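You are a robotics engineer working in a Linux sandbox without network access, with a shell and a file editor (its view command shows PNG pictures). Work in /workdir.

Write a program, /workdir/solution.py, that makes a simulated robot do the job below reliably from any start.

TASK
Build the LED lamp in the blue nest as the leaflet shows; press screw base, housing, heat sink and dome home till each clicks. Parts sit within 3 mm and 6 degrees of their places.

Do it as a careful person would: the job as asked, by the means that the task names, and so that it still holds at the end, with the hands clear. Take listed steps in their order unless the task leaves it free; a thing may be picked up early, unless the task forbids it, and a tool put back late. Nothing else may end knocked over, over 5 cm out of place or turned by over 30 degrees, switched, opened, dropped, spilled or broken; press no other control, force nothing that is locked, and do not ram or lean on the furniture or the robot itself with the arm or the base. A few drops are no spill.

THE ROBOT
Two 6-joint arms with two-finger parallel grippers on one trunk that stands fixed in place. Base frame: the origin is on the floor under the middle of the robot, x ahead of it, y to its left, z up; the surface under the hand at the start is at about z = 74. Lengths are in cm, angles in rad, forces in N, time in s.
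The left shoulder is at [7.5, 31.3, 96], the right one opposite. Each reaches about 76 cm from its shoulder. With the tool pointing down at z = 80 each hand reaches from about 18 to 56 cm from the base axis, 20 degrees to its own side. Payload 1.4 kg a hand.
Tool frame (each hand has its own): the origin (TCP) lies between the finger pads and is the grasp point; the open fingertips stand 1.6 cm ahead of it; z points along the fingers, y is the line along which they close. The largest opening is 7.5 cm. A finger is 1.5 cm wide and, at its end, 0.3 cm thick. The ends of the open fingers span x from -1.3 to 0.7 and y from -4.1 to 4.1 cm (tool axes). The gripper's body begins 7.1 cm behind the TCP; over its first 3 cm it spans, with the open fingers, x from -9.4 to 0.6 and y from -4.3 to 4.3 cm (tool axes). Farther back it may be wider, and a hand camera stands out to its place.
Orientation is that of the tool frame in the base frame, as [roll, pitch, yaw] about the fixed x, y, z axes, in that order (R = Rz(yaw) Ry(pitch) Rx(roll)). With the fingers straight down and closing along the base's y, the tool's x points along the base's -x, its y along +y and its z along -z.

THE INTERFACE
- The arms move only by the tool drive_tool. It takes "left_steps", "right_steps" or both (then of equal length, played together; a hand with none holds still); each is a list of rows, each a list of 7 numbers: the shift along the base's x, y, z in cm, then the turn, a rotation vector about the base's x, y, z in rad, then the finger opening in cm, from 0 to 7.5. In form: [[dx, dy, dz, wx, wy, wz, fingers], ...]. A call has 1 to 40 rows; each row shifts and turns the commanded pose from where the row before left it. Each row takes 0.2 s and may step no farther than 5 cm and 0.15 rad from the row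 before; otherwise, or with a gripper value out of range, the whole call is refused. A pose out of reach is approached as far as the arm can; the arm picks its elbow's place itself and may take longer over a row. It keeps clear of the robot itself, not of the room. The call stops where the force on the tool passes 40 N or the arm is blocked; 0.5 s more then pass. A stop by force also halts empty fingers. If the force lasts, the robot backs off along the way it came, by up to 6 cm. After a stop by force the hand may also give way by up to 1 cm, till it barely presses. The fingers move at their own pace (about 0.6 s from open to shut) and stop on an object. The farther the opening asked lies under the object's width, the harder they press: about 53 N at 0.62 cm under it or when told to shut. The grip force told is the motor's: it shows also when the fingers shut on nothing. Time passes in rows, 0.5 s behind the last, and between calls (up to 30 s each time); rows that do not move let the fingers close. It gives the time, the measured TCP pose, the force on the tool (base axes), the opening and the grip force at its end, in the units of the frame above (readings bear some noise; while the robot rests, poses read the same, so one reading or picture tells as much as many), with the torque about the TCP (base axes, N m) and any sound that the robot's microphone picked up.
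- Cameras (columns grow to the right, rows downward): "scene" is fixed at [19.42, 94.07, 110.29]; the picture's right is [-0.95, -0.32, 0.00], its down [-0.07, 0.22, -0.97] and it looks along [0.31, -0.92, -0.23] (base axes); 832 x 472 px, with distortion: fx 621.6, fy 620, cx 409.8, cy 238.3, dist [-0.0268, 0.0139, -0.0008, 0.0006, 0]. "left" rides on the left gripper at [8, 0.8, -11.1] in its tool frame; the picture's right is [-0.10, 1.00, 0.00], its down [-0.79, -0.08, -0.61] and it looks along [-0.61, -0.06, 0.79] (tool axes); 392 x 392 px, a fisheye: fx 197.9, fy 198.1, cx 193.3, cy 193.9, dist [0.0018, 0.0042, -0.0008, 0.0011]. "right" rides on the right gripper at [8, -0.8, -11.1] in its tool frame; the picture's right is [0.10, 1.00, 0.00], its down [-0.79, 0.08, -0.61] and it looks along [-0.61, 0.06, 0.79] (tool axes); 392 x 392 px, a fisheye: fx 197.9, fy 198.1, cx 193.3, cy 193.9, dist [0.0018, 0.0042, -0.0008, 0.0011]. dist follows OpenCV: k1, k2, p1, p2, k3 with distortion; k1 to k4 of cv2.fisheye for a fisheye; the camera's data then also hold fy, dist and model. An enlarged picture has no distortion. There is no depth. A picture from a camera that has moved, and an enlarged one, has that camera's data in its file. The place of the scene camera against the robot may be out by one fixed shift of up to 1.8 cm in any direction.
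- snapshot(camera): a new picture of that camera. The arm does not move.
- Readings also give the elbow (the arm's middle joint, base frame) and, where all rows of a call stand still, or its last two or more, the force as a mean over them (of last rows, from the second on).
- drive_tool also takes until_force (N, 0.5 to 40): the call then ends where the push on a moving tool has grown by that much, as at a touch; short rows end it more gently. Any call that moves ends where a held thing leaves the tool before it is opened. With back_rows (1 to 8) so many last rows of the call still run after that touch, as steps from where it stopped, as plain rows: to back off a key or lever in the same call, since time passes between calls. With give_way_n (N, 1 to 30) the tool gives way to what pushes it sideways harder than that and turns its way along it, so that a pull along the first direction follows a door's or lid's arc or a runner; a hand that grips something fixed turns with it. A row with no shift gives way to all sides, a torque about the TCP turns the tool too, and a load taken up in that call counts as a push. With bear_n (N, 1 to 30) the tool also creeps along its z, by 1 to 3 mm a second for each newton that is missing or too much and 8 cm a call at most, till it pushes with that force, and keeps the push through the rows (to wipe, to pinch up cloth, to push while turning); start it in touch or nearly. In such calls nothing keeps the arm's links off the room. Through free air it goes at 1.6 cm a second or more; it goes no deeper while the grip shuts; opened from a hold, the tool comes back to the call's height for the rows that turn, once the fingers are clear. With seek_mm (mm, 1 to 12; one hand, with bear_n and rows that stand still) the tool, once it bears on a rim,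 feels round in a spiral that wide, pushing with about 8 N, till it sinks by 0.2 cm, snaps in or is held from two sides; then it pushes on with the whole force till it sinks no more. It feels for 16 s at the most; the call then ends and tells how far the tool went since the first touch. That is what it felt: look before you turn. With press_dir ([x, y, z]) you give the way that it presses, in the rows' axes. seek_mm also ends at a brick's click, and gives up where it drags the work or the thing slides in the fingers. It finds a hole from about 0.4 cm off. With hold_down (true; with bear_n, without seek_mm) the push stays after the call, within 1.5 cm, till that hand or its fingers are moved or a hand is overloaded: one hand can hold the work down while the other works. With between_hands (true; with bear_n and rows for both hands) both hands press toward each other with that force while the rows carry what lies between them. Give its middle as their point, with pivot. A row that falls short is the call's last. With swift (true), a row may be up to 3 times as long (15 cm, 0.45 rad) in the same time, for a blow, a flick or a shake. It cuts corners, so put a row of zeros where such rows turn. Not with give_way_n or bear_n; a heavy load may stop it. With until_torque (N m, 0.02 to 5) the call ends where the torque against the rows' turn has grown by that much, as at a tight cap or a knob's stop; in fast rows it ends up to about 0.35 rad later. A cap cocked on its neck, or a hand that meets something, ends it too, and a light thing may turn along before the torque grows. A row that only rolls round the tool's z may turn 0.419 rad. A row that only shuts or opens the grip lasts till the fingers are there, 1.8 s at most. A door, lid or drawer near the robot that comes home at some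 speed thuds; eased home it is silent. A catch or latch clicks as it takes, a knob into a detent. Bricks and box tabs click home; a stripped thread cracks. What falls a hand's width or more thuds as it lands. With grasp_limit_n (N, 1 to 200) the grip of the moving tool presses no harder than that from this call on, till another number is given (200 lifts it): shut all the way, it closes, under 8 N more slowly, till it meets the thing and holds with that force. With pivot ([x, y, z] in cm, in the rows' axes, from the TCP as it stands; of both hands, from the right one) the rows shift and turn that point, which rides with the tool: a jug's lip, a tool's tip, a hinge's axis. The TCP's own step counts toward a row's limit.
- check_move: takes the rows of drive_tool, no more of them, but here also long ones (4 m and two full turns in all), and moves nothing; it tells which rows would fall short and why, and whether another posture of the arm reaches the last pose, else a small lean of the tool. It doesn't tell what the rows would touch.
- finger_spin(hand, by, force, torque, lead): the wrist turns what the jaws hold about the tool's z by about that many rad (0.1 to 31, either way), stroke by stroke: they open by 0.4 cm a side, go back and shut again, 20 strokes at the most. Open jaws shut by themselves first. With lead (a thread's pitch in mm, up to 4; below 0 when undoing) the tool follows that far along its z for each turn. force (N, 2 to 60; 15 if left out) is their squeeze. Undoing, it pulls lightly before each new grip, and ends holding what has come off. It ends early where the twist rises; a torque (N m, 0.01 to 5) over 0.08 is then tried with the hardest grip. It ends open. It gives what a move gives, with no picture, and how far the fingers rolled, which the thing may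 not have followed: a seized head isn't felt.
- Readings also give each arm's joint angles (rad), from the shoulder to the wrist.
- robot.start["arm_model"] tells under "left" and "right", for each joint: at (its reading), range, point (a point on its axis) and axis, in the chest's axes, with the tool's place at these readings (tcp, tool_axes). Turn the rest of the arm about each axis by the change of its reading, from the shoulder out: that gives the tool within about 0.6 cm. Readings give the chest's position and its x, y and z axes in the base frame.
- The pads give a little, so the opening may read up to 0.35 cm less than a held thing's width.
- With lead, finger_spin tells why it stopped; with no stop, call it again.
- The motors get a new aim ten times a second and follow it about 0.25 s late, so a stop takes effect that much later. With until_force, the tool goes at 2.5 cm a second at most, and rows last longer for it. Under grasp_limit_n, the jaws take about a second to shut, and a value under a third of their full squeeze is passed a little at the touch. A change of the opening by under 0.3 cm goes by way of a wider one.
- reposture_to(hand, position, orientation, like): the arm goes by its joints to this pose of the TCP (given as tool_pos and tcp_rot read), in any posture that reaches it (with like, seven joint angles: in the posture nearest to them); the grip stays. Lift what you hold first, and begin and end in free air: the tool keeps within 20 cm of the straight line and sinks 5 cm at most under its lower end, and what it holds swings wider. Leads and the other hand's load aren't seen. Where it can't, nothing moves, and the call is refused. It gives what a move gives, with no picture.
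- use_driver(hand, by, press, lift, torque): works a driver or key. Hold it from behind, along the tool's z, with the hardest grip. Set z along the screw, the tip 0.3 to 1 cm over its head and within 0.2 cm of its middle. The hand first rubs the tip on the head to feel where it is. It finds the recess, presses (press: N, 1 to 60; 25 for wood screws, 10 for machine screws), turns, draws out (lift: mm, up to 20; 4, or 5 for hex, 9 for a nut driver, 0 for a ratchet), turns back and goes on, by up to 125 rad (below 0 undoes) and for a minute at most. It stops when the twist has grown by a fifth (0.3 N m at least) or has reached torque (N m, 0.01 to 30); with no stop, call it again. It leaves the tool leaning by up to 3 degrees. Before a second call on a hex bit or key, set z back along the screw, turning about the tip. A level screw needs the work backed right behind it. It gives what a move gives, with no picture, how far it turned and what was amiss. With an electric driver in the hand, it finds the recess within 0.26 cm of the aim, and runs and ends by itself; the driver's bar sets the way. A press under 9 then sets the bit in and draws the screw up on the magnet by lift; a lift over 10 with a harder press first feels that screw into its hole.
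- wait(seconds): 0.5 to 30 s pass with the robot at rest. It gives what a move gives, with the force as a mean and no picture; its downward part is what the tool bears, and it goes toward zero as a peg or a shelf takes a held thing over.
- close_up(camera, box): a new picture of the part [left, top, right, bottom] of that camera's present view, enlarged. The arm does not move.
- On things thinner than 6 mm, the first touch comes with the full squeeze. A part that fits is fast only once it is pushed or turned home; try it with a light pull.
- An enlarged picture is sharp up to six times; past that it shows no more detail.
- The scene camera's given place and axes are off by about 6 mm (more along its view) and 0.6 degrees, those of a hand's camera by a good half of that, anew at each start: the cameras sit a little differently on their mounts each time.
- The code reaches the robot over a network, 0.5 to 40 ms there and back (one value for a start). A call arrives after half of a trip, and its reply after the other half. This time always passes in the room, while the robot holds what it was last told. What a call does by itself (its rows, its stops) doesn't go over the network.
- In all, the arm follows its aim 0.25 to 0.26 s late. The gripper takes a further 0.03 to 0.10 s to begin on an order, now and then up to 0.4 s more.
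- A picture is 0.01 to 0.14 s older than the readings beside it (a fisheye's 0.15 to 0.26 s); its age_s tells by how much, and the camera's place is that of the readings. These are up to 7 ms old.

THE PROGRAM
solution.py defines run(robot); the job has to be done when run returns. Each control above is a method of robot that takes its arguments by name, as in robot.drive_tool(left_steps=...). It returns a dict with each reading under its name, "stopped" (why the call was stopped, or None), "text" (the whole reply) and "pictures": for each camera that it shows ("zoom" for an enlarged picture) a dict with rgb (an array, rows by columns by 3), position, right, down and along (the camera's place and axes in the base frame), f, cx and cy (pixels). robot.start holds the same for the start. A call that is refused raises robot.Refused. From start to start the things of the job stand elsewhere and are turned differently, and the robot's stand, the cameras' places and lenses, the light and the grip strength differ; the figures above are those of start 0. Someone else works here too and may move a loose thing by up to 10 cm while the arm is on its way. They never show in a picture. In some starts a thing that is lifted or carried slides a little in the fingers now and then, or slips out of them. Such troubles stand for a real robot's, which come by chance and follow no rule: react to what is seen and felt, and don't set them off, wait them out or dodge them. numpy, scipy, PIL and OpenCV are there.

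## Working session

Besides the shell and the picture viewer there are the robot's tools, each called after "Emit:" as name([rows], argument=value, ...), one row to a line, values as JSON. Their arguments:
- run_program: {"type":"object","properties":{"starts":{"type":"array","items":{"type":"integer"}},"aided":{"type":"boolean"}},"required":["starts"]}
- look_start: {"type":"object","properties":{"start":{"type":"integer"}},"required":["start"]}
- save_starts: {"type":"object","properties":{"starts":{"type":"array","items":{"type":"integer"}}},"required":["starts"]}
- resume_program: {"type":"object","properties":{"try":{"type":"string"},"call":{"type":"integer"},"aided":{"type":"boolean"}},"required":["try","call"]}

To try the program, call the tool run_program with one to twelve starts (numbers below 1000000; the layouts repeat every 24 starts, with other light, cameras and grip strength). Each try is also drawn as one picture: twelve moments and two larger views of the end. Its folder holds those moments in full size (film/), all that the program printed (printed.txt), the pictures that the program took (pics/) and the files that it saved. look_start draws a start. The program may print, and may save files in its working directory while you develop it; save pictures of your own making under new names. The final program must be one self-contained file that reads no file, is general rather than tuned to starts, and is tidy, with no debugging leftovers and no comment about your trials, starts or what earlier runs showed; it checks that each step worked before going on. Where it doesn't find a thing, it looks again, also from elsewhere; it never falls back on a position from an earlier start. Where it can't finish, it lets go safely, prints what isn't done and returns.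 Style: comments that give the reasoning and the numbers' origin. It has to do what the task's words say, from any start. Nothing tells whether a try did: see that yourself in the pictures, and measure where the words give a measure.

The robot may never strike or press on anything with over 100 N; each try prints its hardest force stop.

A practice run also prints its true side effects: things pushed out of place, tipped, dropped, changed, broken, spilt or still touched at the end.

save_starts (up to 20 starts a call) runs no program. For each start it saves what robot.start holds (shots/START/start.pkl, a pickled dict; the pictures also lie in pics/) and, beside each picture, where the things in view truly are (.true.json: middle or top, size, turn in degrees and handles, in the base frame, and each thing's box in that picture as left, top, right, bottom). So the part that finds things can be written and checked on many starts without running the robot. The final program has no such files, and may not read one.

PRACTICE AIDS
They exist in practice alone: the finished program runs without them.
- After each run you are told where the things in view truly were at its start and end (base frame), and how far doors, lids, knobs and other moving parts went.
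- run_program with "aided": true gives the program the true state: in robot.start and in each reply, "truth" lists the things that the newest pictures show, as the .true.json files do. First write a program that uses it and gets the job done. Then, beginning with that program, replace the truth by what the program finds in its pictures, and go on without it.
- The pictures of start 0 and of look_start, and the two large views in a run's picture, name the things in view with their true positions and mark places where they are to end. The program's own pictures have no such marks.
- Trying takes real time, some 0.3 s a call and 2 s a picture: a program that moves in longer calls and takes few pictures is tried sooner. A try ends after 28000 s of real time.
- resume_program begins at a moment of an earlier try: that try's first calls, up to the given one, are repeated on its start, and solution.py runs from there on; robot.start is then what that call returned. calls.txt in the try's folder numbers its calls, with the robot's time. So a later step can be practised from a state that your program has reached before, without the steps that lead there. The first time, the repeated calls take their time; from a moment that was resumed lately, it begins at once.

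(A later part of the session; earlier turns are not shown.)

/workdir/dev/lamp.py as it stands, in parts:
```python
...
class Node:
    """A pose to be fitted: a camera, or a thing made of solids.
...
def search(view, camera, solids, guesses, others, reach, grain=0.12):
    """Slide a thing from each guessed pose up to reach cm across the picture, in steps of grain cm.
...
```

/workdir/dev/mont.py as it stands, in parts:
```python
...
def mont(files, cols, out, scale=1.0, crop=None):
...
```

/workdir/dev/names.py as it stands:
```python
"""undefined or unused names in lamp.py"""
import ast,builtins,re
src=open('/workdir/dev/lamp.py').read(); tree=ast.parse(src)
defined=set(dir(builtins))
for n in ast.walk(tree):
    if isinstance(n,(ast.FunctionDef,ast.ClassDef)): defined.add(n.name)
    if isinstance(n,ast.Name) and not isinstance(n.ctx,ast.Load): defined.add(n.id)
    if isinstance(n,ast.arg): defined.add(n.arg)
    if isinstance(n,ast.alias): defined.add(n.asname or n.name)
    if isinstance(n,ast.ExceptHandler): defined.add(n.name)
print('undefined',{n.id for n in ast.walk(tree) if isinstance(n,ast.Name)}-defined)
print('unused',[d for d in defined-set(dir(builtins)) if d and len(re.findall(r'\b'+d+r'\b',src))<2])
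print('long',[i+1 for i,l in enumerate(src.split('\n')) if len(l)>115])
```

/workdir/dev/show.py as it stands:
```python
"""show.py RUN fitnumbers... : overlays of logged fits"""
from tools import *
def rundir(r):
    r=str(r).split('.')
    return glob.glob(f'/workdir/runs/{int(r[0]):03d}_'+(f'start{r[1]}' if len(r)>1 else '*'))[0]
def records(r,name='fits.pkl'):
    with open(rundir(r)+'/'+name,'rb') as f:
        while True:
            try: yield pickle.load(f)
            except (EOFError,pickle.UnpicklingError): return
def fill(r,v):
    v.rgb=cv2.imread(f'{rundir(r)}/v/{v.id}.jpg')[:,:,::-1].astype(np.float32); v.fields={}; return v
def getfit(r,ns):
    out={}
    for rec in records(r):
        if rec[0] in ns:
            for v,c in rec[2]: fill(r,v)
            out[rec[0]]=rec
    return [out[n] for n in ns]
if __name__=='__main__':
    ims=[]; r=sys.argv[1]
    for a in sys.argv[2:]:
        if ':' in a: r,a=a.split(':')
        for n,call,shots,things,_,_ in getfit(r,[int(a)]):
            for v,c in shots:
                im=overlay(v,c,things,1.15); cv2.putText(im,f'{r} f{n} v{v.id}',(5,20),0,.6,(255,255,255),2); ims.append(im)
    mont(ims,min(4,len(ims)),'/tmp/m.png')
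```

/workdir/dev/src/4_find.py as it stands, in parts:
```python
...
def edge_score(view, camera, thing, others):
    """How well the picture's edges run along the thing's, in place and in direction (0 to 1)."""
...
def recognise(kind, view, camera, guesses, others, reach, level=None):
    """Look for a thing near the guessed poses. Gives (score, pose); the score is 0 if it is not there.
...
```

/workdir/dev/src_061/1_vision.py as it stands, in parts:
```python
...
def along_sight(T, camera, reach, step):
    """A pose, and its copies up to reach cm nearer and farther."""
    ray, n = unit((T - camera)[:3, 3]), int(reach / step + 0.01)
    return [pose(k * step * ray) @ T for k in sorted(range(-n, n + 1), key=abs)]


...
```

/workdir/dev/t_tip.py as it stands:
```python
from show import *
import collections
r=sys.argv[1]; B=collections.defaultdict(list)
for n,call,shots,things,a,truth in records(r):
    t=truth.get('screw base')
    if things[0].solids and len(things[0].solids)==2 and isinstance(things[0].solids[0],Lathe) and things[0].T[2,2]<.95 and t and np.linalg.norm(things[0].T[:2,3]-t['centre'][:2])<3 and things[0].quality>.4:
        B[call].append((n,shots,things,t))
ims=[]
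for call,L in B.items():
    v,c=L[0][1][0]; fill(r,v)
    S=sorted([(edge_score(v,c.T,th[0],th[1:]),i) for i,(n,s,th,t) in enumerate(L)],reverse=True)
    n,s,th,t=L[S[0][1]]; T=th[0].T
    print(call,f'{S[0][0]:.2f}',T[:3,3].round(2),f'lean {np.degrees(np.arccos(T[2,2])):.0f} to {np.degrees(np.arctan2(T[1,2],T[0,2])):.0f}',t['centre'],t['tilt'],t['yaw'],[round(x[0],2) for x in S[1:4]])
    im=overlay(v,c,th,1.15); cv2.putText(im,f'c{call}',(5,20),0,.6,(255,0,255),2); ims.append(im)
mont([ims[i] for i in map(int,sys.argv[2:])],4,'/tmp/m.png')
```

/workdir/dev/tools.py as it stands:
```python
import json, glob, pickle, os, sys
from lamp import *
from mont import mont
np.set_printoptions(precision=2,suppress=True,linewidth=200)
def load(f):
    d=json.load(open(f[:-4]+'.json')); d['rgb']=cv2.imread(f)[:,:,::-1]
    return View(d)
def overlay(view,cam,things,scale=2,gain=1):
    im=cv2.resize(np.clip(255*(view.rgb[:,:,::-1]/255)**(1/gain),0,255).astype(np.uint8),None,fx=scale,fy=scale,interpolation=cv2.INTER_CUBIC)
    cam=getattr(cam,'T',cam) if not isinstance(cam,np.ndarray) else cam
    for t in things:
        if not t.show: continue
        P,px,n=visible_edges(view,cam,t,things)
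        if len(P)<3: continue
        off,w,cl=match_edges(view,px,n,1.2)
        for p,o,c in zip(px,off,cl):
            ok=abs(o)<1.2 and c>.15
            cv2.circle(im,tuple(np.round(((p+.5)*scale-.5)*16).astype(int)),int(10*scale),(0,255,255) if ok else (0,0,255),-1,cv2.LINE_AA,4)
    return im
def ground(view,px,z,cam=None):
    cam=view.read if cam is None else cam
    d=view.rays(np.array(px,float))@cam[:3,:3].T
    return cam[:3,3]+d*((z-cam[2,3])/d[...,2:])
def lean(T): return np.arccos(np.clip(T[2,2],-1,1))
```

Emit:
run_program(starts=[276,300,324,348,372,396], aided=true)

```text
start 276: the program ran to its end; ended at 255 s after 184 calls; force stops 0; side effects: led cap is still touched; picture: runs/063_start276/film.png
truly, at the start (base frame, cm): driver sleeve middle [46.8, -15.2, 76.2], turned -92.0 degrees; driver board middle [56.5, 15.9, 77.7], turned -111.0 degrees; diode board middle [58.4, 20.8, 76.3], turned -111.0 degrees; screw base middle [56.3, 3.3, 75.3], turned -53.0 degrees; lamp housing middle [38.9, 13.8, 76.1], turned 41.0 degrees; heat sink middle [57.6, -11.5, 75.0], turned 94.0 degrees; diffuser dome middle [40.7, -7.0, 75.9], turned -100.0 degrees; parts holder middle [56.5, 15.9, 75.0], turned -111.0 degrees
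truly, at the end (base frame, cm): driver sleeve middle [46.8, -15.2, 76.2], turned -92.0 degrees; driver board middle [56.5, 15.9, 77.7], turned -111.0 degrees; diode board middle [58.4, 20.8, 76.3], turned -111.0 degrees; screw base middle [55.7, 3.5, 77.1], turned -45.0 degrees; lamp housing middle [38.9, 13.8, 76.1], turned 41.0 degrees; heat sink middle [57.6, -11.5, 75.0], turned 94.0 degrees; diffuser dome middle [40.7, -7.0, 75.9], turned -100.0 degrees; parts holder middle [56.5, 15.9, 75.0], turned -111.0 degrees; leaflet middle [77.3, -6.4, 87.3], turned -98.0 degrees
Trouble: the tipped screw base is not where it was seen.
Trouble: the tipped screw base is not where it was seen.
Trouble: the tipped screw base is not where it was seen.
RIGHT TRUE [56.2, 3.3] z73.9 tilt4 yaw-45.0
ZeroDivisionError: division by zero
real 303s cpu 95s done 0

start 300: the program ran to its end; ended at 153 s after 126 calls; force stops 0; side effects: led cap is still touched; picture: runs/063_start300/film.png
truly, at the start (base frame, cm): driver sleeve middle [46.8, -15.2, 76.2], turned -92.0 degrees; driver board middle [56.5, 15.9, 77.7], turned -111.0 degrees; diode board middle [58.4, 20.8, 76.3], turned -111.0 degrees; screw base middle [56.3, 3.3, 75.3], turned -53.0 degrees; lamp housing middle [38.9, 13.8, 76.1], turned 41.0 degrees; heat sink middle [57.6, -11.4, 75.0], turned 94.0 degrees; diffuser dome middle [40.7, -7.0, 75.9], turned -100.0 degrees; parts holder middle [56.5, 15.9, 75.0], turned -111.0 degrees
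truly, at the end (base frame, cm): driver sleeve middle [46.8, -15.2, 76.2], turned -92.0 degrees; driver board middle [56.5, 15.9, 77.7], turned -111.0 degrees; diode board middle [58.4, 20.8, 76.3], turned -111.0 degrees; screw base middle [56.1, 3.2, 77.4], turned -43.0 degrees; lamp housing middle [38.9, 13.8, 76.1], turned 41.0 degrees; heat sink middle [57.6, -11.4, 75.0], turned 94.0 degrees; diffuser dome middle [40.7, -7.0, 75.9], turned -100.0 degrees; parts holder middle [56.5, 15.9, 75.0], turned -111.0 degrees; leaflet middle [77.3, -6.4, 87.3], turned -98.0 degrees
RIGHT TRUE [56.3, 3.3] z73.0 tilt50 yaw-53.0
Trouble: the screw base is not where it was seen.
RIGHT TRUE [56.2, 3.3] z74.0 tilt1 yaw-45.0
ZeroDivisionError: division by zero
real 188s cpu 41s done 0

start 324: the program ran to its end; ended at 94 s after 86 calls; force stops 0; side effects: led cap is still touched; picture: runs/063_start324/film.png
truly, at the start (base frame, cm): driver sleeve middle [46.8, -15.2, 76.2], turned -92.0 degrees; driver board middle [56.5, 15.9, 77.7], turned -111.0 degrees; diode board middle [58.4, 20.8, 76.3], turned -111.0 degrees; screw base middle [56.3, 3.3, 75.3], turned -53.0 degrees; lamp housing middle [38.9, 13.8, 76.1], turned 41.0 degrees; heat sink middle [57.6, -11.5, 75.0], turned 94.0 degrees; diffuser dome middle [40.7, -7.0, 75.9], turned -100.0 degrees
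truly, at the end (base frame, cm): driver sleeve middle [46.8, -15.2, 76.2], turned -92.0 degrees; driver board middle [56.5, 15.9, 77.7], turned -111.0 degrees; diode board middle [58.4, 20.8, 76.3], turned -111.0 degrees; screw base middle [56.1, 3.6, 77.5], turned -29.0 degrees; lamp housing middle [38.9, 13.8, 76.1], turned 41.0 degrees; heat sink middle [57.6, -11.5, 75.0], turned 94.0 degrees; diffuser dome middle [40.7, -7.0, 75.9], turned -100.0 degrees; parts holder middle [56.5, 15.9, 75.0], turned -111.0 degrees; leaflet middle [77.3, -6.4, 87.3], turned -98.0 degrees
RIGHT TRUE [56.2, 3.3] z74.0 tilt2 yaw-30.0
ZeroDivisionError: division by zero
real 127s cpu 25s done 0

start 348: the program ran to its end; ended at 91 s after 86 calls; force stops 0; side effects: led cap is still touched; picture: runs/063_start348/film.png
truly, at the start (base frame, cm): driver sleeve middle [46.8, -15.2, 76.2], turned -92.0 degrees; driver board middle [56.5, 15.9, 77.7], turned -111.0 degrees; diode board middle [58.4, 20.8, 76.3], turned -111.0 degrees; screw base middle [56.3, 3.3, 75.3], turned -53.0 degrees; lamp housing middle [38.9, 13.8, 76.1], turned 41.0 degrees; heat sink middle [57.6, -11.5, 75.0], turned 94.0 degrees; diffuser dome middle [40.7, -7.0, 75.9], turned -100.0 degrees
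truly, at the end (base frame, cm): driver sleeve middle [46.8, -15.2, 76.2], turned -92.0 degrees; driver board middle [56.5, 15.9, 77.7], turned -111.0 degrees; diode board middle [58.4, 20.8, 76.3], turned -111.0 degrees; screw base middle [56.1, 3.7, 77.4], turned -19.0 degrees; lamp housing middle [38.9, 13.8, 76.1], turned 41.0 degrees; heat sink middle [57.6, -11.5, 75.0], turned 94.0 degrees; diffuser dome middle [40.7, -7.0, 75.9], turned -100.0 degrees; parts holder middle [56.5, 15.9, 75.0], turned -111.0 degrees; leaflet middle [77.3, -6.4, 87.3], turned -98.0 degrees
RIGHT TRUE [56.1, 3.4] z73.8 tilt9 yaw-21.0
ZeroDivisionError: division by zero
real 118s cpu 24s done 0

start 372: the program ran to its end; ended at 94 s after 84 calls; force stops 0; side effects: led cap is still touched; picture: runs/063_start372/film.png
truly, at the start (base frame, cm): driver sleeve middle [46.8, -15.2, 76.2], turned -92.0 degrees; driver board middle [56.5, 15.9, 77.7], turned -111.0 degrees; diode board middle [58.4, 20.8, 76.3], turned -111.0 degrees; screw base middle [56.3, 3.3, 75.3], turned -53.0 degrees; lamp housing middle [38.9, 13.8, 76.1], turned 41.0 degrees; heat sink middle [57.6, -11.5, 75.0], turned 94.0 degrees; diffuser dome middle [40.7, -7.0, 75.9], turned -100.0 degrees
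truly, at the end (base frame, cm): driver sleeve middle [46.8, -15.2, 76.2], turned -92.0 degrees; driver board middle [56.5, 15.9, 77.7], turned -111.0 degrees; diode board middle [58.4, 20.8, 76.3], turned -111.0 degrees; screw base middle [56.1, 3.1, 77.7], turned -44.0 degrees; lamp housing middle [38.9, 13.8, 76.1], turned 41.0 degrees; heat sink middle [57.6, -11.5, 75.0], turned 94.0 degrees; diffuser dome middle [40.7, -7.0, 75.9], turned -100.0 degrees; parts holder middle [56.5, 15.9, 75.0], turned -111.0 degrees; leaflet middle [77.3, -6.4, 87.3], turned -98.0 degrees
RIGHT TRUE [56.1, 3.3] z73.9 tilt5 yaw-44.0
ZeroDivisionError: division by zero
real 127s cpu 24s done 0

start 396: the program ran to its end; ended at 90 s after 83 calls; force stops 0; side effects: led cap is still touched; picture: runs/063_start396/film.png
truly, at the start (base frame, cm): driver sleeve middle [46.8, -15.2, 76.2], turned -92.0 degrees; driver board middle [56.5, 15.9, 77.7], turned -111.0 degrees; diode board middle [58.4, 20.8, 76.3], turned -111.0 degrees; screw base middle [56.3, 3.3, 75.3], turned -53.0 degrees; lamp housing middle [38.9, 13.8, 76.1], turned 41.0 degrees; heat sink middle [57.6, -11.4, 75.0], turned 94.0 degrees; diffuser dome middle [40.7, -7.0, 75.9], turned -100.0 degrees; parts holder middle [56.5, 15.9, 75.0], turned -111.0 degrees
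truly, at the end (base frame, cm): driver sleeve middle [46.8, -15.2, 76.2], turned -92.0 degrees; driver board middle [56.5, 15.9, 77.7], turned -111.0 degrees; diode board middle [58.4, 20.8, 76.3], turned -111.0 degrees; screw base middle [56.2, 3.2, 77.6], turned -45.0 degrees; lamp housing middle [38.9, 13.8, 76.1], turned 41.0 degrees; heat sink middle [57.6, -11.4, 75.0], turned 94.0 degrees; diffuser dome middle [40.7, -7.0, 75.9], turned -100.0 degrees; parts holder middle [56.5, 15.9, 75.0], turned -111.0 degrees; leaflet middle [77.3, -6.4, 87.3], turned -98.0 degrees
RIGHT TRUE [56.2, 3.2] z74.0 tilt0 yaw-45.0
ZeroDivisionError: division by zero
real 115s cpu 23s done 0
```

```bash
cd /workdir/dev; python3 t_tip.py 63.300 0 | head -8 | cut -c1-110; grep -E "TW" ../runs/063_start300/log.txt | cut -c1-100 | head -12; grep TROUBLE ../runs/063_start276/log.txt; python3 t_tip.py 63.276 0 1 2 3 4 5 6 7| cut -c1-110
```

```text
14 0.74 [55.45  3.07 74.77] lean 46 to 8 [56.3, 3.3, 75.3] 51 -53.0 [0.52, 0.43, 0.4]
31 0.81 [55.58  3.07 74.63] lean 49 to 6 [56.3, 3.3, 75.3] 51 -53.0 [0.81, 0.77, 0.77]
33 0.88 [55.51  3.09 74.63] lean 50 to 6 [56.3, 3.3, 75.3] 51 -53.0 [0.88, 0.87, 0.87]
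35 0.90 [55.57  2.86 74.64] lean 51 to 5 [56.3, 3.3, 75.3] 51 -53.0 [0.9, 0.9, 0.9]
37 0.89 [55.51  3.08 74.55] lean 52 to 5 [56.3, 3.3, 75.3] 51 -53.0 [0.89, 0.89, 0.87]
40 0.89 [55.75  3.26 74.75] lean 52 to 5 [56.3, 3.3, 75.3] 51 -53.0 [0.89, 0.88, 0.87]
70 0.78 [55.47  3.03 74.75] lean 46 to 7 [56.3, 3.3, 75.3] 50 -53.0 [0.53, 0.41, 0.41]
76 0.77 [55.68  2.99 74.49] lean 49 to 4 [56.3, 3.3, 75.3] 50 -53.0 [0.59, 0.59, 0.57]
[39 46s] TW [58.32  3.49 77.32] TRUE [56.3, 3.3] z73.0 tilt51 yaw-53.0 33
[42 48s] TW [57.83  3.07 76.77] TRUE [56.3, 3.3] z73.0 tilt51 yaw-53.0 35
[44 52s] TW [55.16  2.97 76.49] TRUE [55.2, 3.3] z74.6 tilt12 yaw-42.0 36
[46 55s] TW [55.90  3.20 76.42] TRUE [55.5, 3.3] z74.6 tilt5 yaw-41.0 37
[82 105s] TW [58.13  3.21 77.73] TRUE [56.3, 3.3] z73.0 tilt50 yaw-53.0 57
[85 108s] TW [58.21  3.67 76.66] TRUE [56.3, 3.3] z73.0 tilt50 yaw-53.0 59
[88 110s] TW [58.02  3.14 76.28] TRUE [56.3, 3.3] z73.0 tilt49 yaw-53.0 61
[90 115s] TW [55.27  2.59 76.49] TRUE [55.8, 3.3] z73.8 tilt27 yaw-48.0 62
[92 117s] TW [55.98  2.96 76.50] TRUE [56.1, 3.3] z73.9 tilt8 yaw-44.0 63
[40 44s] TROUBLE the tipped screw base is not where it was seen
[59 72s] TROUBLE the tipped screw base is not where it was seen
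[81 109s] TROUBLE the tipped screw base is not where it was seen
14 0.76 [55.53  3.09 74.69] lean 47 to 7 [56.3, 3.3, 75.3] 51 -53.0 [0.54, 0.42, 0.36]
40 0.53 [54.62  1.48 70.5 ] lean 47 to 8 [56.3, 3.3, 75.3] 51 -53.0 [0.51, 0.5, 0.49]
52 0.76 [55.49  3.11 74.82] lean 46 to 8 [56.3, 3.3, 75.3] 51 -53.0 [0.54, 0.42, 0.41]
59 0.58 [54.32  1.83 71.  ] lean 46 to 9 [56.3, 3.3, 75.3] 51 -53.0 [0.5, 0.49, 0.47]
75 0.62 [55.59  2.82 74.64] lean 46 to 3 [56.3, 3.3, 75.3] 51 -53.0 [0.52, 0.39, 0.38]
81 0.72 [54.5   1.64 70.77] lean 46 to 5 [56.3, 3.3, 75.3] 51 -53.0 [0.68, 0.67, 0.56]
110 0.54 [55.79  2.88 74.28] lean 46 to 11 [56.3, 3.3, 75.3] 51 -53.0 [0.49, 0.42, 0.38]
116 0.59 [55.9   3.06 74.51] lean 46 to 1 [56.3, 3.3, 75.3] 51 -53.0 [0.45, 0.36, 0.35]
123 0.45 [57.6   2.51 74.32] lean 45 to 149 [56.3, 3.3, 75.3] 51 -53.0 [0.45, 0.43, 0.35]
130 0.66 [55.5   2.75 74.82] lean 47 to 3 [56.3, 3.3, 75.3] 51 -53.0 [0.4, 0.37, 0.34]
135 0.79 [55.67  3.06 74.55] lean 50 to 5 [56.3, 3.3, 75.3] 51 -53.0 [0.72, 0.66, 0.65]
137 0.86 [55.66  3.13 74.66] lean 51 to 6 [56.3, 3.3, 75.3] 51 -53.0 [0.86, 0.86, 0.82]
139 0.86 [55.62  2.99 74.5 ] lean 51 to 6 [56.3, 3.3, 75.3] 51 -53.0 [0.85, 0.85, 0.85]
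141 0.85 [55.68  3.06 74.61] lean 51 to 6 [56.3, 3.3, 75.3] 51 -53.0 [0.85, 0.85, 0.84]
144 0.88 [55.78  3.29 74.53] lean 51 to 6 [56.3, 3.3, 75.3] 51 -53.0 [0.88, 0.88, 0.88]
```

View /tmp/m.png

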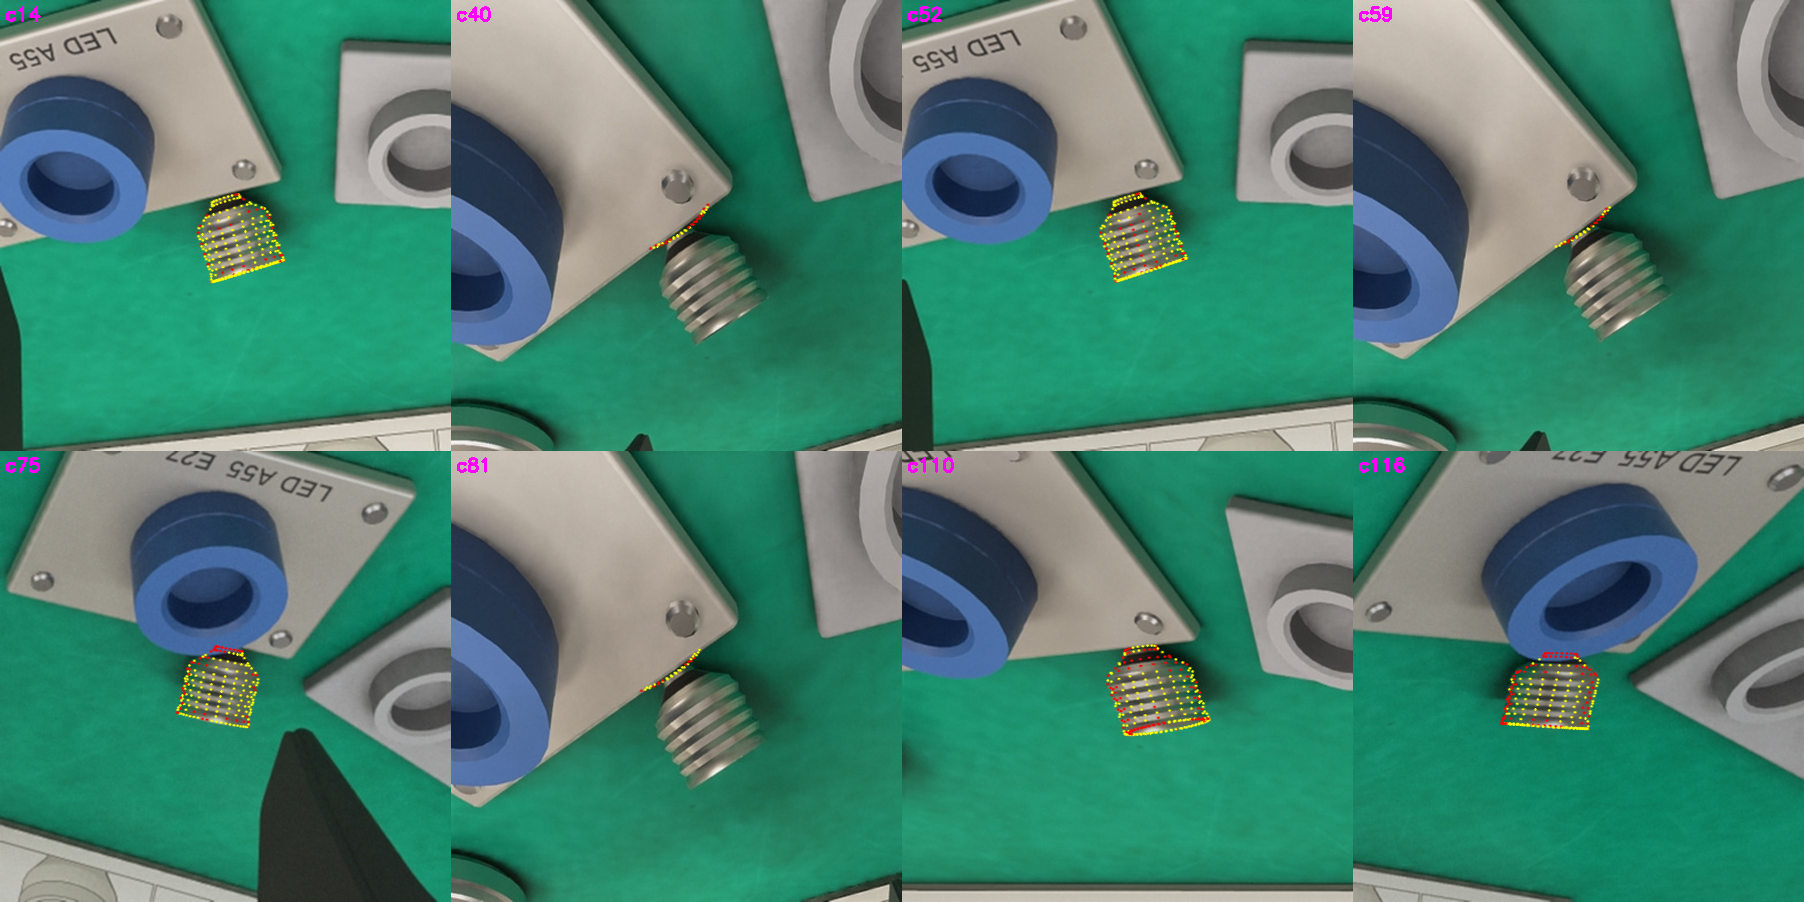

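```bash
cd /workdir/dev; grep -n "^def search" -A48 src/1_vision.py; cat > t_tip2.py <<'E'
from show import *
r='63.276'; R={}
for rec in records(r): R.setdefault(rec[1],[]).append(rec)
for call,prev in ((40,14),(59,52),(81,75),(135,130)):
    P=R[prev]; v0,c0=P[0][2][0]; fill(r,v0)
    T0=max((x for x in P if x[3][0].T[2,2]<.9),key=lambda x:edge_score(v0,c0.T,x[3][0],x[3][1:]))[3][0].T
    v,c=R[call][0][2][0]; fill(r,v); others=R[call][0][3][1:]
    for span in (3,1.1):
      for oth in (others,others[:2]):
        res=[recognise(TIPPED,v,c.T,[g],oth,span) for g in along_sight(T0,c.T,3.6,.6)]
        s,T=max(res,key=lambda x:x[0]); print(call,span,len(oth),round(s,2),T[:3,3].round(2),[round(x[0],1) for x in res])
E
python3 t_tip2.py
```

```text
390:def search(view, camera, solids, guesses, others, reach, grain=0.12):
391-    """Slide a thing from each guessed pose up to reach cm across the picture, in steps of grain cm.
392-
393-    Gives the poses of the matches that lie apart in the picture, the best first.
394-    """
395-    eye, back = camera[:3, 3], inverse(camera)
396-    scale = view.focal[0] / np.linalg.norm(guesses[0][:3, 3] - eye)
397-    shrink = max(1.0, grain * scale)
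398-    n = int(reach * scale / shrink) + 1
399-    field = np.pad(edge_field(view, shrink), ((n, n + 1), (n, n + 1), (0, 0)))
400-    found = []
401-    for guess in guesses:
402-        thing = Node(guess, solids)
403-        points, pixels, normals = visible_edges(view, camera, thing, [thing, *others])
404-        if len(points) < 15:
405-            continue
406-        doubled = np.c_[normals[:, 0] ** 2 - normals[:, 1] ** 2, 2 * normals[:, 0] * normals[:, 1]]
407-        cells = np.round((pixels + 0.5) / shrink - 0.5).astype(int)
408-        score = sum(field[v:v + 2 * n + 1, u:u + 2 * n + 1] @ d
409-                    for (u, v), d in zip(cells, doubled.astype(np.float32))) / len(points)
410-        peaks = score >= cv2.dilate(score, np.ones((9, 9)))
411-        centre = apply(back, points.mean(axis=0))
412-        for cell in np.argwhere(peaks)[np.argsort(-score[peaks])[:6]]:
413-            ray = view.rays(view.pixels(centre) + shrink * (cell[::-1] - n))
414-            shift = camera[:3, :3] @ (ray * np.linalg.norm(centre) - centre)
415-            found.append((score[tuple(cell)], cell, pose(shift) @ guess))
416-    found = sorted(found, key=lambda match: -match[0])[:30]
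417-    return [T for i, (_, cell, T) in enumerate(found)
418-            if all(np.abs(cell - better).max() > 3 for _, better, _ in found[:i])] or guesses[:1]
40 3 9 0.51 [56.94  1.52 72.12] [0.4, 0.5, 0.5, 0.5, 0.5, 0.4, 0.4, 0.3, 0.4, 0.3, 0.5, 0.3, 0.5]
40 3 2 0.51 [56.94  1.52 72.12] [0.4, 0.5, 0.5, 0.5, 0.5, 0.4, 0.4, 0.3, 0.4, 0.3, 0.5, 0.3, 0.5]
40 1.1 9 0.51 [56.94  1.52 72.12] [0.4, 0.5, 0.5, 0.5, 0.5, 0.4, 0.4, 0.3, 0.4, 0.3, 0.5, 0.3, 0.5]
40 1.1 2 0.51 [56.94  1.52 72.12] [0.4, 0.5, 0.5, 0.5, 0.5, 0.4, 0.4, 0.3, 0.4, 0.3, 0.5, 0.3, 0.5]
59 3 9 0.5 [55.35  2.84 73.87] [0.4, 0.5, 0.5, 0.4, 0.4, 0.5, 0.5, 0.3, 0.4, 0.3, 0.4, 0.3, 0.5]
59 3 2 0.5 [57.42  1.43 72.38] [0.4, 0.5, 0.5, 0.4, 0.4, 0.5, 0.5, 0.3, 0.4, 0.3, 0.4, 0.3, 0.5]
59 1.1 9 0.5 [55.35  2.84 73.87] [0.4, 0.5, 0.5, 0.4, 0.4, 0.5, 0.5, 0.3, 0.4, 0.3, 0.4, 0.3, 0.5]
59 1.1 2 0.5 [57.42  1.43 72.38] [0.4, 0.5, 0.5, 0.4, 0.4, 0.5, 0.5, 0.3, 0.4, 0.3, 0.4, 0.3, 0.5]
81 3 9 0.56 [55.25  2.95 74.01] [0.6, 0.4, 0.5, 0.4, 0.5, 0.3, 0.4, 0.3, 0.5, 0.3, 0.5, 0.2, 0.4]
81 3 2 0.52 [57.01  2.05 72.08] [0.5, 0.4, 0.5, 0.4, 0.5, 0.3, 0.4, 0.3, 0.5, 0.3, 0.5, 0.2, 0.4]
81 1.1 9 0.56 [55.25  2.95 74.01] [0.6, 0.4, 0.5, 0.4, 0.5, 0.3, 0.4, 0.3, 0.5, 0.3, 0.5, 0.2, 0.4]
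81 1.1 2 0.52 [57.01  2.05 72.08] [0.5, 0.4, 0.5, 0.4, 0.5, 0.3, 0.4, 0.3, 0.5, 0.3, 0.5, 0.2, 0.4]
135 3 9 0.79 [55.67  3.06 74.56] [0.8, 0.4, 0.7, 0.4, 0.5, 0.3, 0.4, 0.3, 0.5, 0.3, 0.5, 0.2, 0.5]
135 3 2 0.79 [55.67  3.06 74.56] [0.8, 0.4, 0.7, 0.4, 0.5, 0.3, 0.4, 0.3, 0.5, 0.3, 0.5, 0.2, 0.5]
135 1.1 9 0.79 [55.67  3.06 74.56] [0.8, 0.4, 0.7, 0.4, 0.5, 0.3, 0.4, 0.3, 0.5, 0.3, 0.5, 0.2, 0.5]
135 1.1 2 0.79 [55.67  3.06 74.56] [0.8, 0.4, 0.7, 0.4, 0.5, 0.3, 0.4, 0.3, 0.5, 0.3, 0.5, 0.2, 0.5]
```

```bash
cd /workdir/dev; cat > t_tip2.py <<'E'
from show import *
r='63.276'; R={}; ims=[]
for rec in records(r): R.setdefault(rec[1],[]).append(rec)
for call,prev in ((40,14),(59,52),(81,75),(135,130)):
    P=R[prev]; v0,c0=P[0][2][0]; fill(r,v0)
    T0=max((x for x in P if x[3][0].T[2,2]<.9),key=lambda x:edge_score(v0,c0.T,x[3][0],x[3][1:]))[3][0].T
    v,c=R[call][0][2][0]; fill(r,v); others=R[call][0][3][1:]
    s,T=recognise(TIPPED,v,c.T,[T0],others,3); ims.append(overlay(v,c,[Node(T,TIPPED.solids)],2.5)[350:800,300:750])
    for grain in (.12,.08,.05):
        t=time.time(); res=[]
        for g in along_sight(T0,c.T,1.2,.6):
          for T in search(v,c.T,TIPPED.solids,[g],others,3,grain)[:5]:
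            th=Node(T,TIPPED.solids,1.,(.02,.02,.15)); fit([(v,Node(c.T))],[th,*others],.25); res.append((edge_score(v,c.T,th,others),th.T))
        s,T=max(res,key=lambda x:x[0]); print(call,grain,round(s,2),T[:3,3].round(2),[round(x[0],1) for x in res],round(time.time()-t,1))
mont(ims,4,'/tmp/m.png')
E
sed -i '1a import time' t_tip2.py; python3 t_tip2.py
```

```text
40 0.12 0.5 [55.87  2.87 74.25] [0.4, 0.1, 0.2, 0.1, 0.0, 0.5, 0.2, 0.2, 0.1, 0.0, 0.5, 0.4, 0.2, 0.3, 0.1, 0.5, 0.2, 0.1, 0.1, 0.0, 0.5, 0.4, 0.3, 0.3, 0.1] 1.1
40 0.08 0.54 [55.63  2.69 73.82] [0.4, 0.5, 0.2, 0.2, 0.1, 0.4, 0.4, 0.2, 0.1, 0.1, 0.5, 0.5, 0.2, 0.2, 0.1, 0.5, 0.4, 0.2, 0.1, 0.1, 0.4, 0.5, 0.3, 0.3, 0.1] 1.1
40 0.05 0.63 [55.64  3.11 74.67] [0.6, 0.4, 0.4, 0.4, 0.2, 0.5, 0.6, 0.4, 0.2, 0.3, 0.5, 0.5, 0.5, 0.5, 0.2, 0.5, 0.4, 0.4, 0.3, 0.2, 0.5, 0.5, 0.5, 0.5, 0.3] 1.2
59 0.12 0.5 [55.35  2.84 73.87] [0.4, 0.1, 0.2, 0.1, 0.0, 0.5, 0.2, 0.2, 0.0, 0.0, 0.5, 0.5, 0.2, 0.2, 0.1, 0.4, 0.2, 0.1, 0.1, 0.1, 0.4, 0.2, 0.3, 0.0, 0.0] 1.1
59 0.08 0.5 [55.54  2.65 73.62] [0.4, 0.4, 0.2, 0.1, 0.1, 0.5, 0.5, 0.2, 0.2, 0.1, 0.5, 0.4, 0.1, 0.1, 0.2, 0.4, 0.4, 0.2, 0.1, 0.0, 0.4, 0.5, 0.2, 0.3, 0.2] 1.1
59 0.05 0.53 [55.59  2.75 73.89] [0.5, 0.5, 0.4, 0.3, 0.1, 0.5, 0.5, 0.4, 0.4, 0.3, 0.5, 0.5, 0.5, 0.4, 0.2, 0.4, 0.4, 0.3, 0.3, 0.3, 0.5, 0.5, 0.5, 0.4, 0.3] 1.2
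81 0.12 0.56 [55.25  2.95 74.01] [0.4, 0.6, 0.1, 0.1, 0.0, 0.4, 0.2, 0.1, 0.0, 0.0, 0.5, 0.5, 0.2, 0.2, 0.1, 0.4, 0.1, 0.2, 0.1, 0.0, 0.5, 0.4, 0.2, 0.3, 0.1] 1.1
81 0.08 0.49 [55.55  2.67 73.63] [0.4, 0.4, 0.2, 0.1, 0.2, 0.4, 0.4, 0.2, 0.0, 0.0, 0.5, 0.5, 0.3, 0.2, 0.0, 0.4, 0.4, 0.2, 0.1, 0.1, 0.5, 0.5, 0.3, 0.3, 0.1] 1.1
81 0.05 0.51 [55.5   2.71 73.69] [0.5, 0.4, 0.5, 0.2, 0.2, 0.4, 0.4, 0.4, 0.4, 0.2, 0.5, 0.4, 0.5, 0.3, 0.3, 0.4, 0.4, 0.4, 0.4, 0.4, 0.4, 0.5, 0.4, 0.3, 0.3] 1.1
135 0.12 0.79 [55.67  3.06 74.56] [0.8, 0.2, 0.2, 0.1, 0.0, 0.4, 0.2, 0.2, 0.1, 0.1, 0.7, 0.6, 0.2, 0.2, 0.1, 0.4, 0.2, 0.2, 0.0, 0.1, 0.5, 0.2, 0.3, 0.3, 0.0] 1.1
135 0.08 0.77 [55.69  3.04 74.53] [0.8, 0.6, 0.2, 0.2, 0.2, 0.5, 0.4, 0.2, 0.1, 0.2, 0.7, 0.6, 0.2, 0.2, 0.2, 0.4, 0.4, 0.2, 0.2, 0.3, 0.5, 0.6, 0.2, 0.3, 0.3] 1.1
135 0.05 0.79 [55.67  3.06 74.56] [0.8, 0.6, 0.4, 0.3, 0.2, 0.7, 0.4, 0.5, 0.4, 0.2, 0.7, 0.5, 0.4, 0.4, 0.4, 0.4, 0.4, 0.4, 0.3, 0.2, 0.5, 0.6, 0.4, 0.4, 0.4] 1.2
```

View /tmp/m.png

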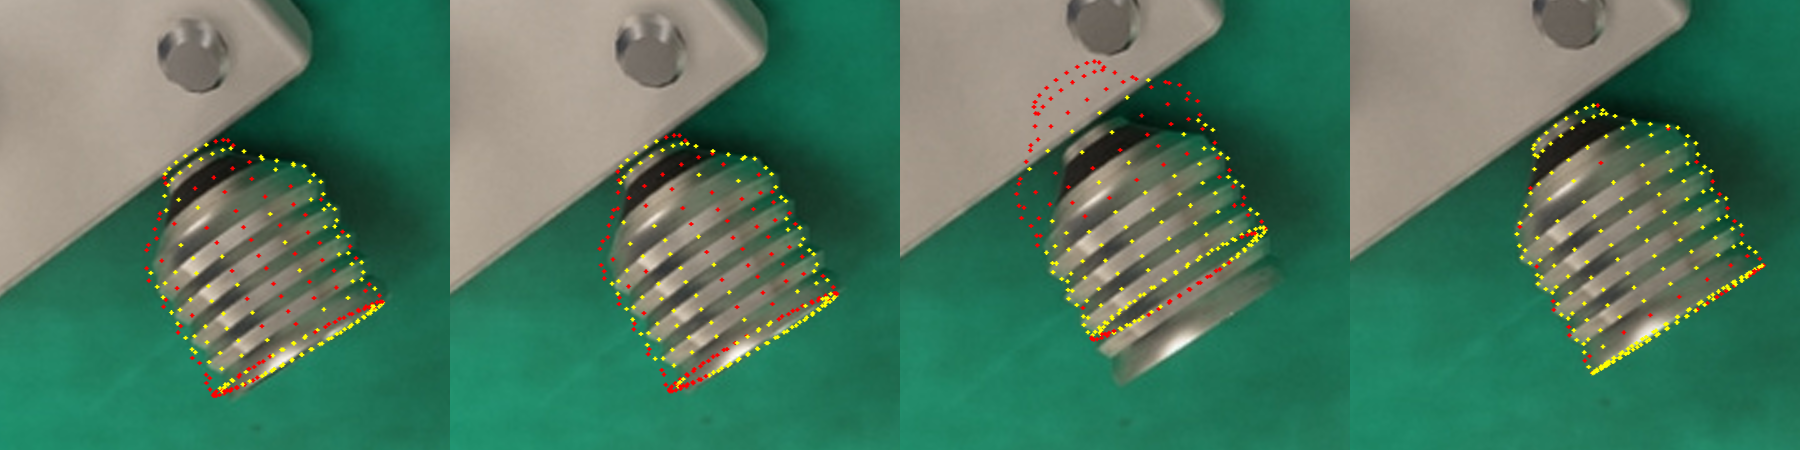

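```bash
cd /workdir/dev && python3 names.py; cat build.sh; wc -l src/*
```

```text
undefined set()
unused []
long []
#!/bin/bash
# build.sh dev|final
cd /workdir/dev
python3 - <<'PY'
import glob
parts=[open(f).read().strip('\n') for f in sorted(glob.glob('src/*.py'))]
open('lamp.py','w').write(parts[0]+'\n\n'+'\n\n\n'.join(parts[1:])+'\n')
PY
python3 -c "import lamp" || exit 1
if [ "$1" = final ]; then cp lamp.py ../solution.py; else cat > ../solution.py <<PY
import os
os.environ['OMP_NUM_THREADS']=os.environ['OPENBLAS_NUM_THREADS']='1'
import sys; sys.path.insert(0,'/workdir/dev')
import debug
def run(robot): debug.run(robot,'${1:-full}')
PY
fi
   18 src/0_head.py
  418 src/1_vision.py
  199 src/2_shapes.py
  225 src/3_arm.py
  125 src/4_find.py
  250 src/5_bench.py
  677 src/6_job.py
 1912 total
```

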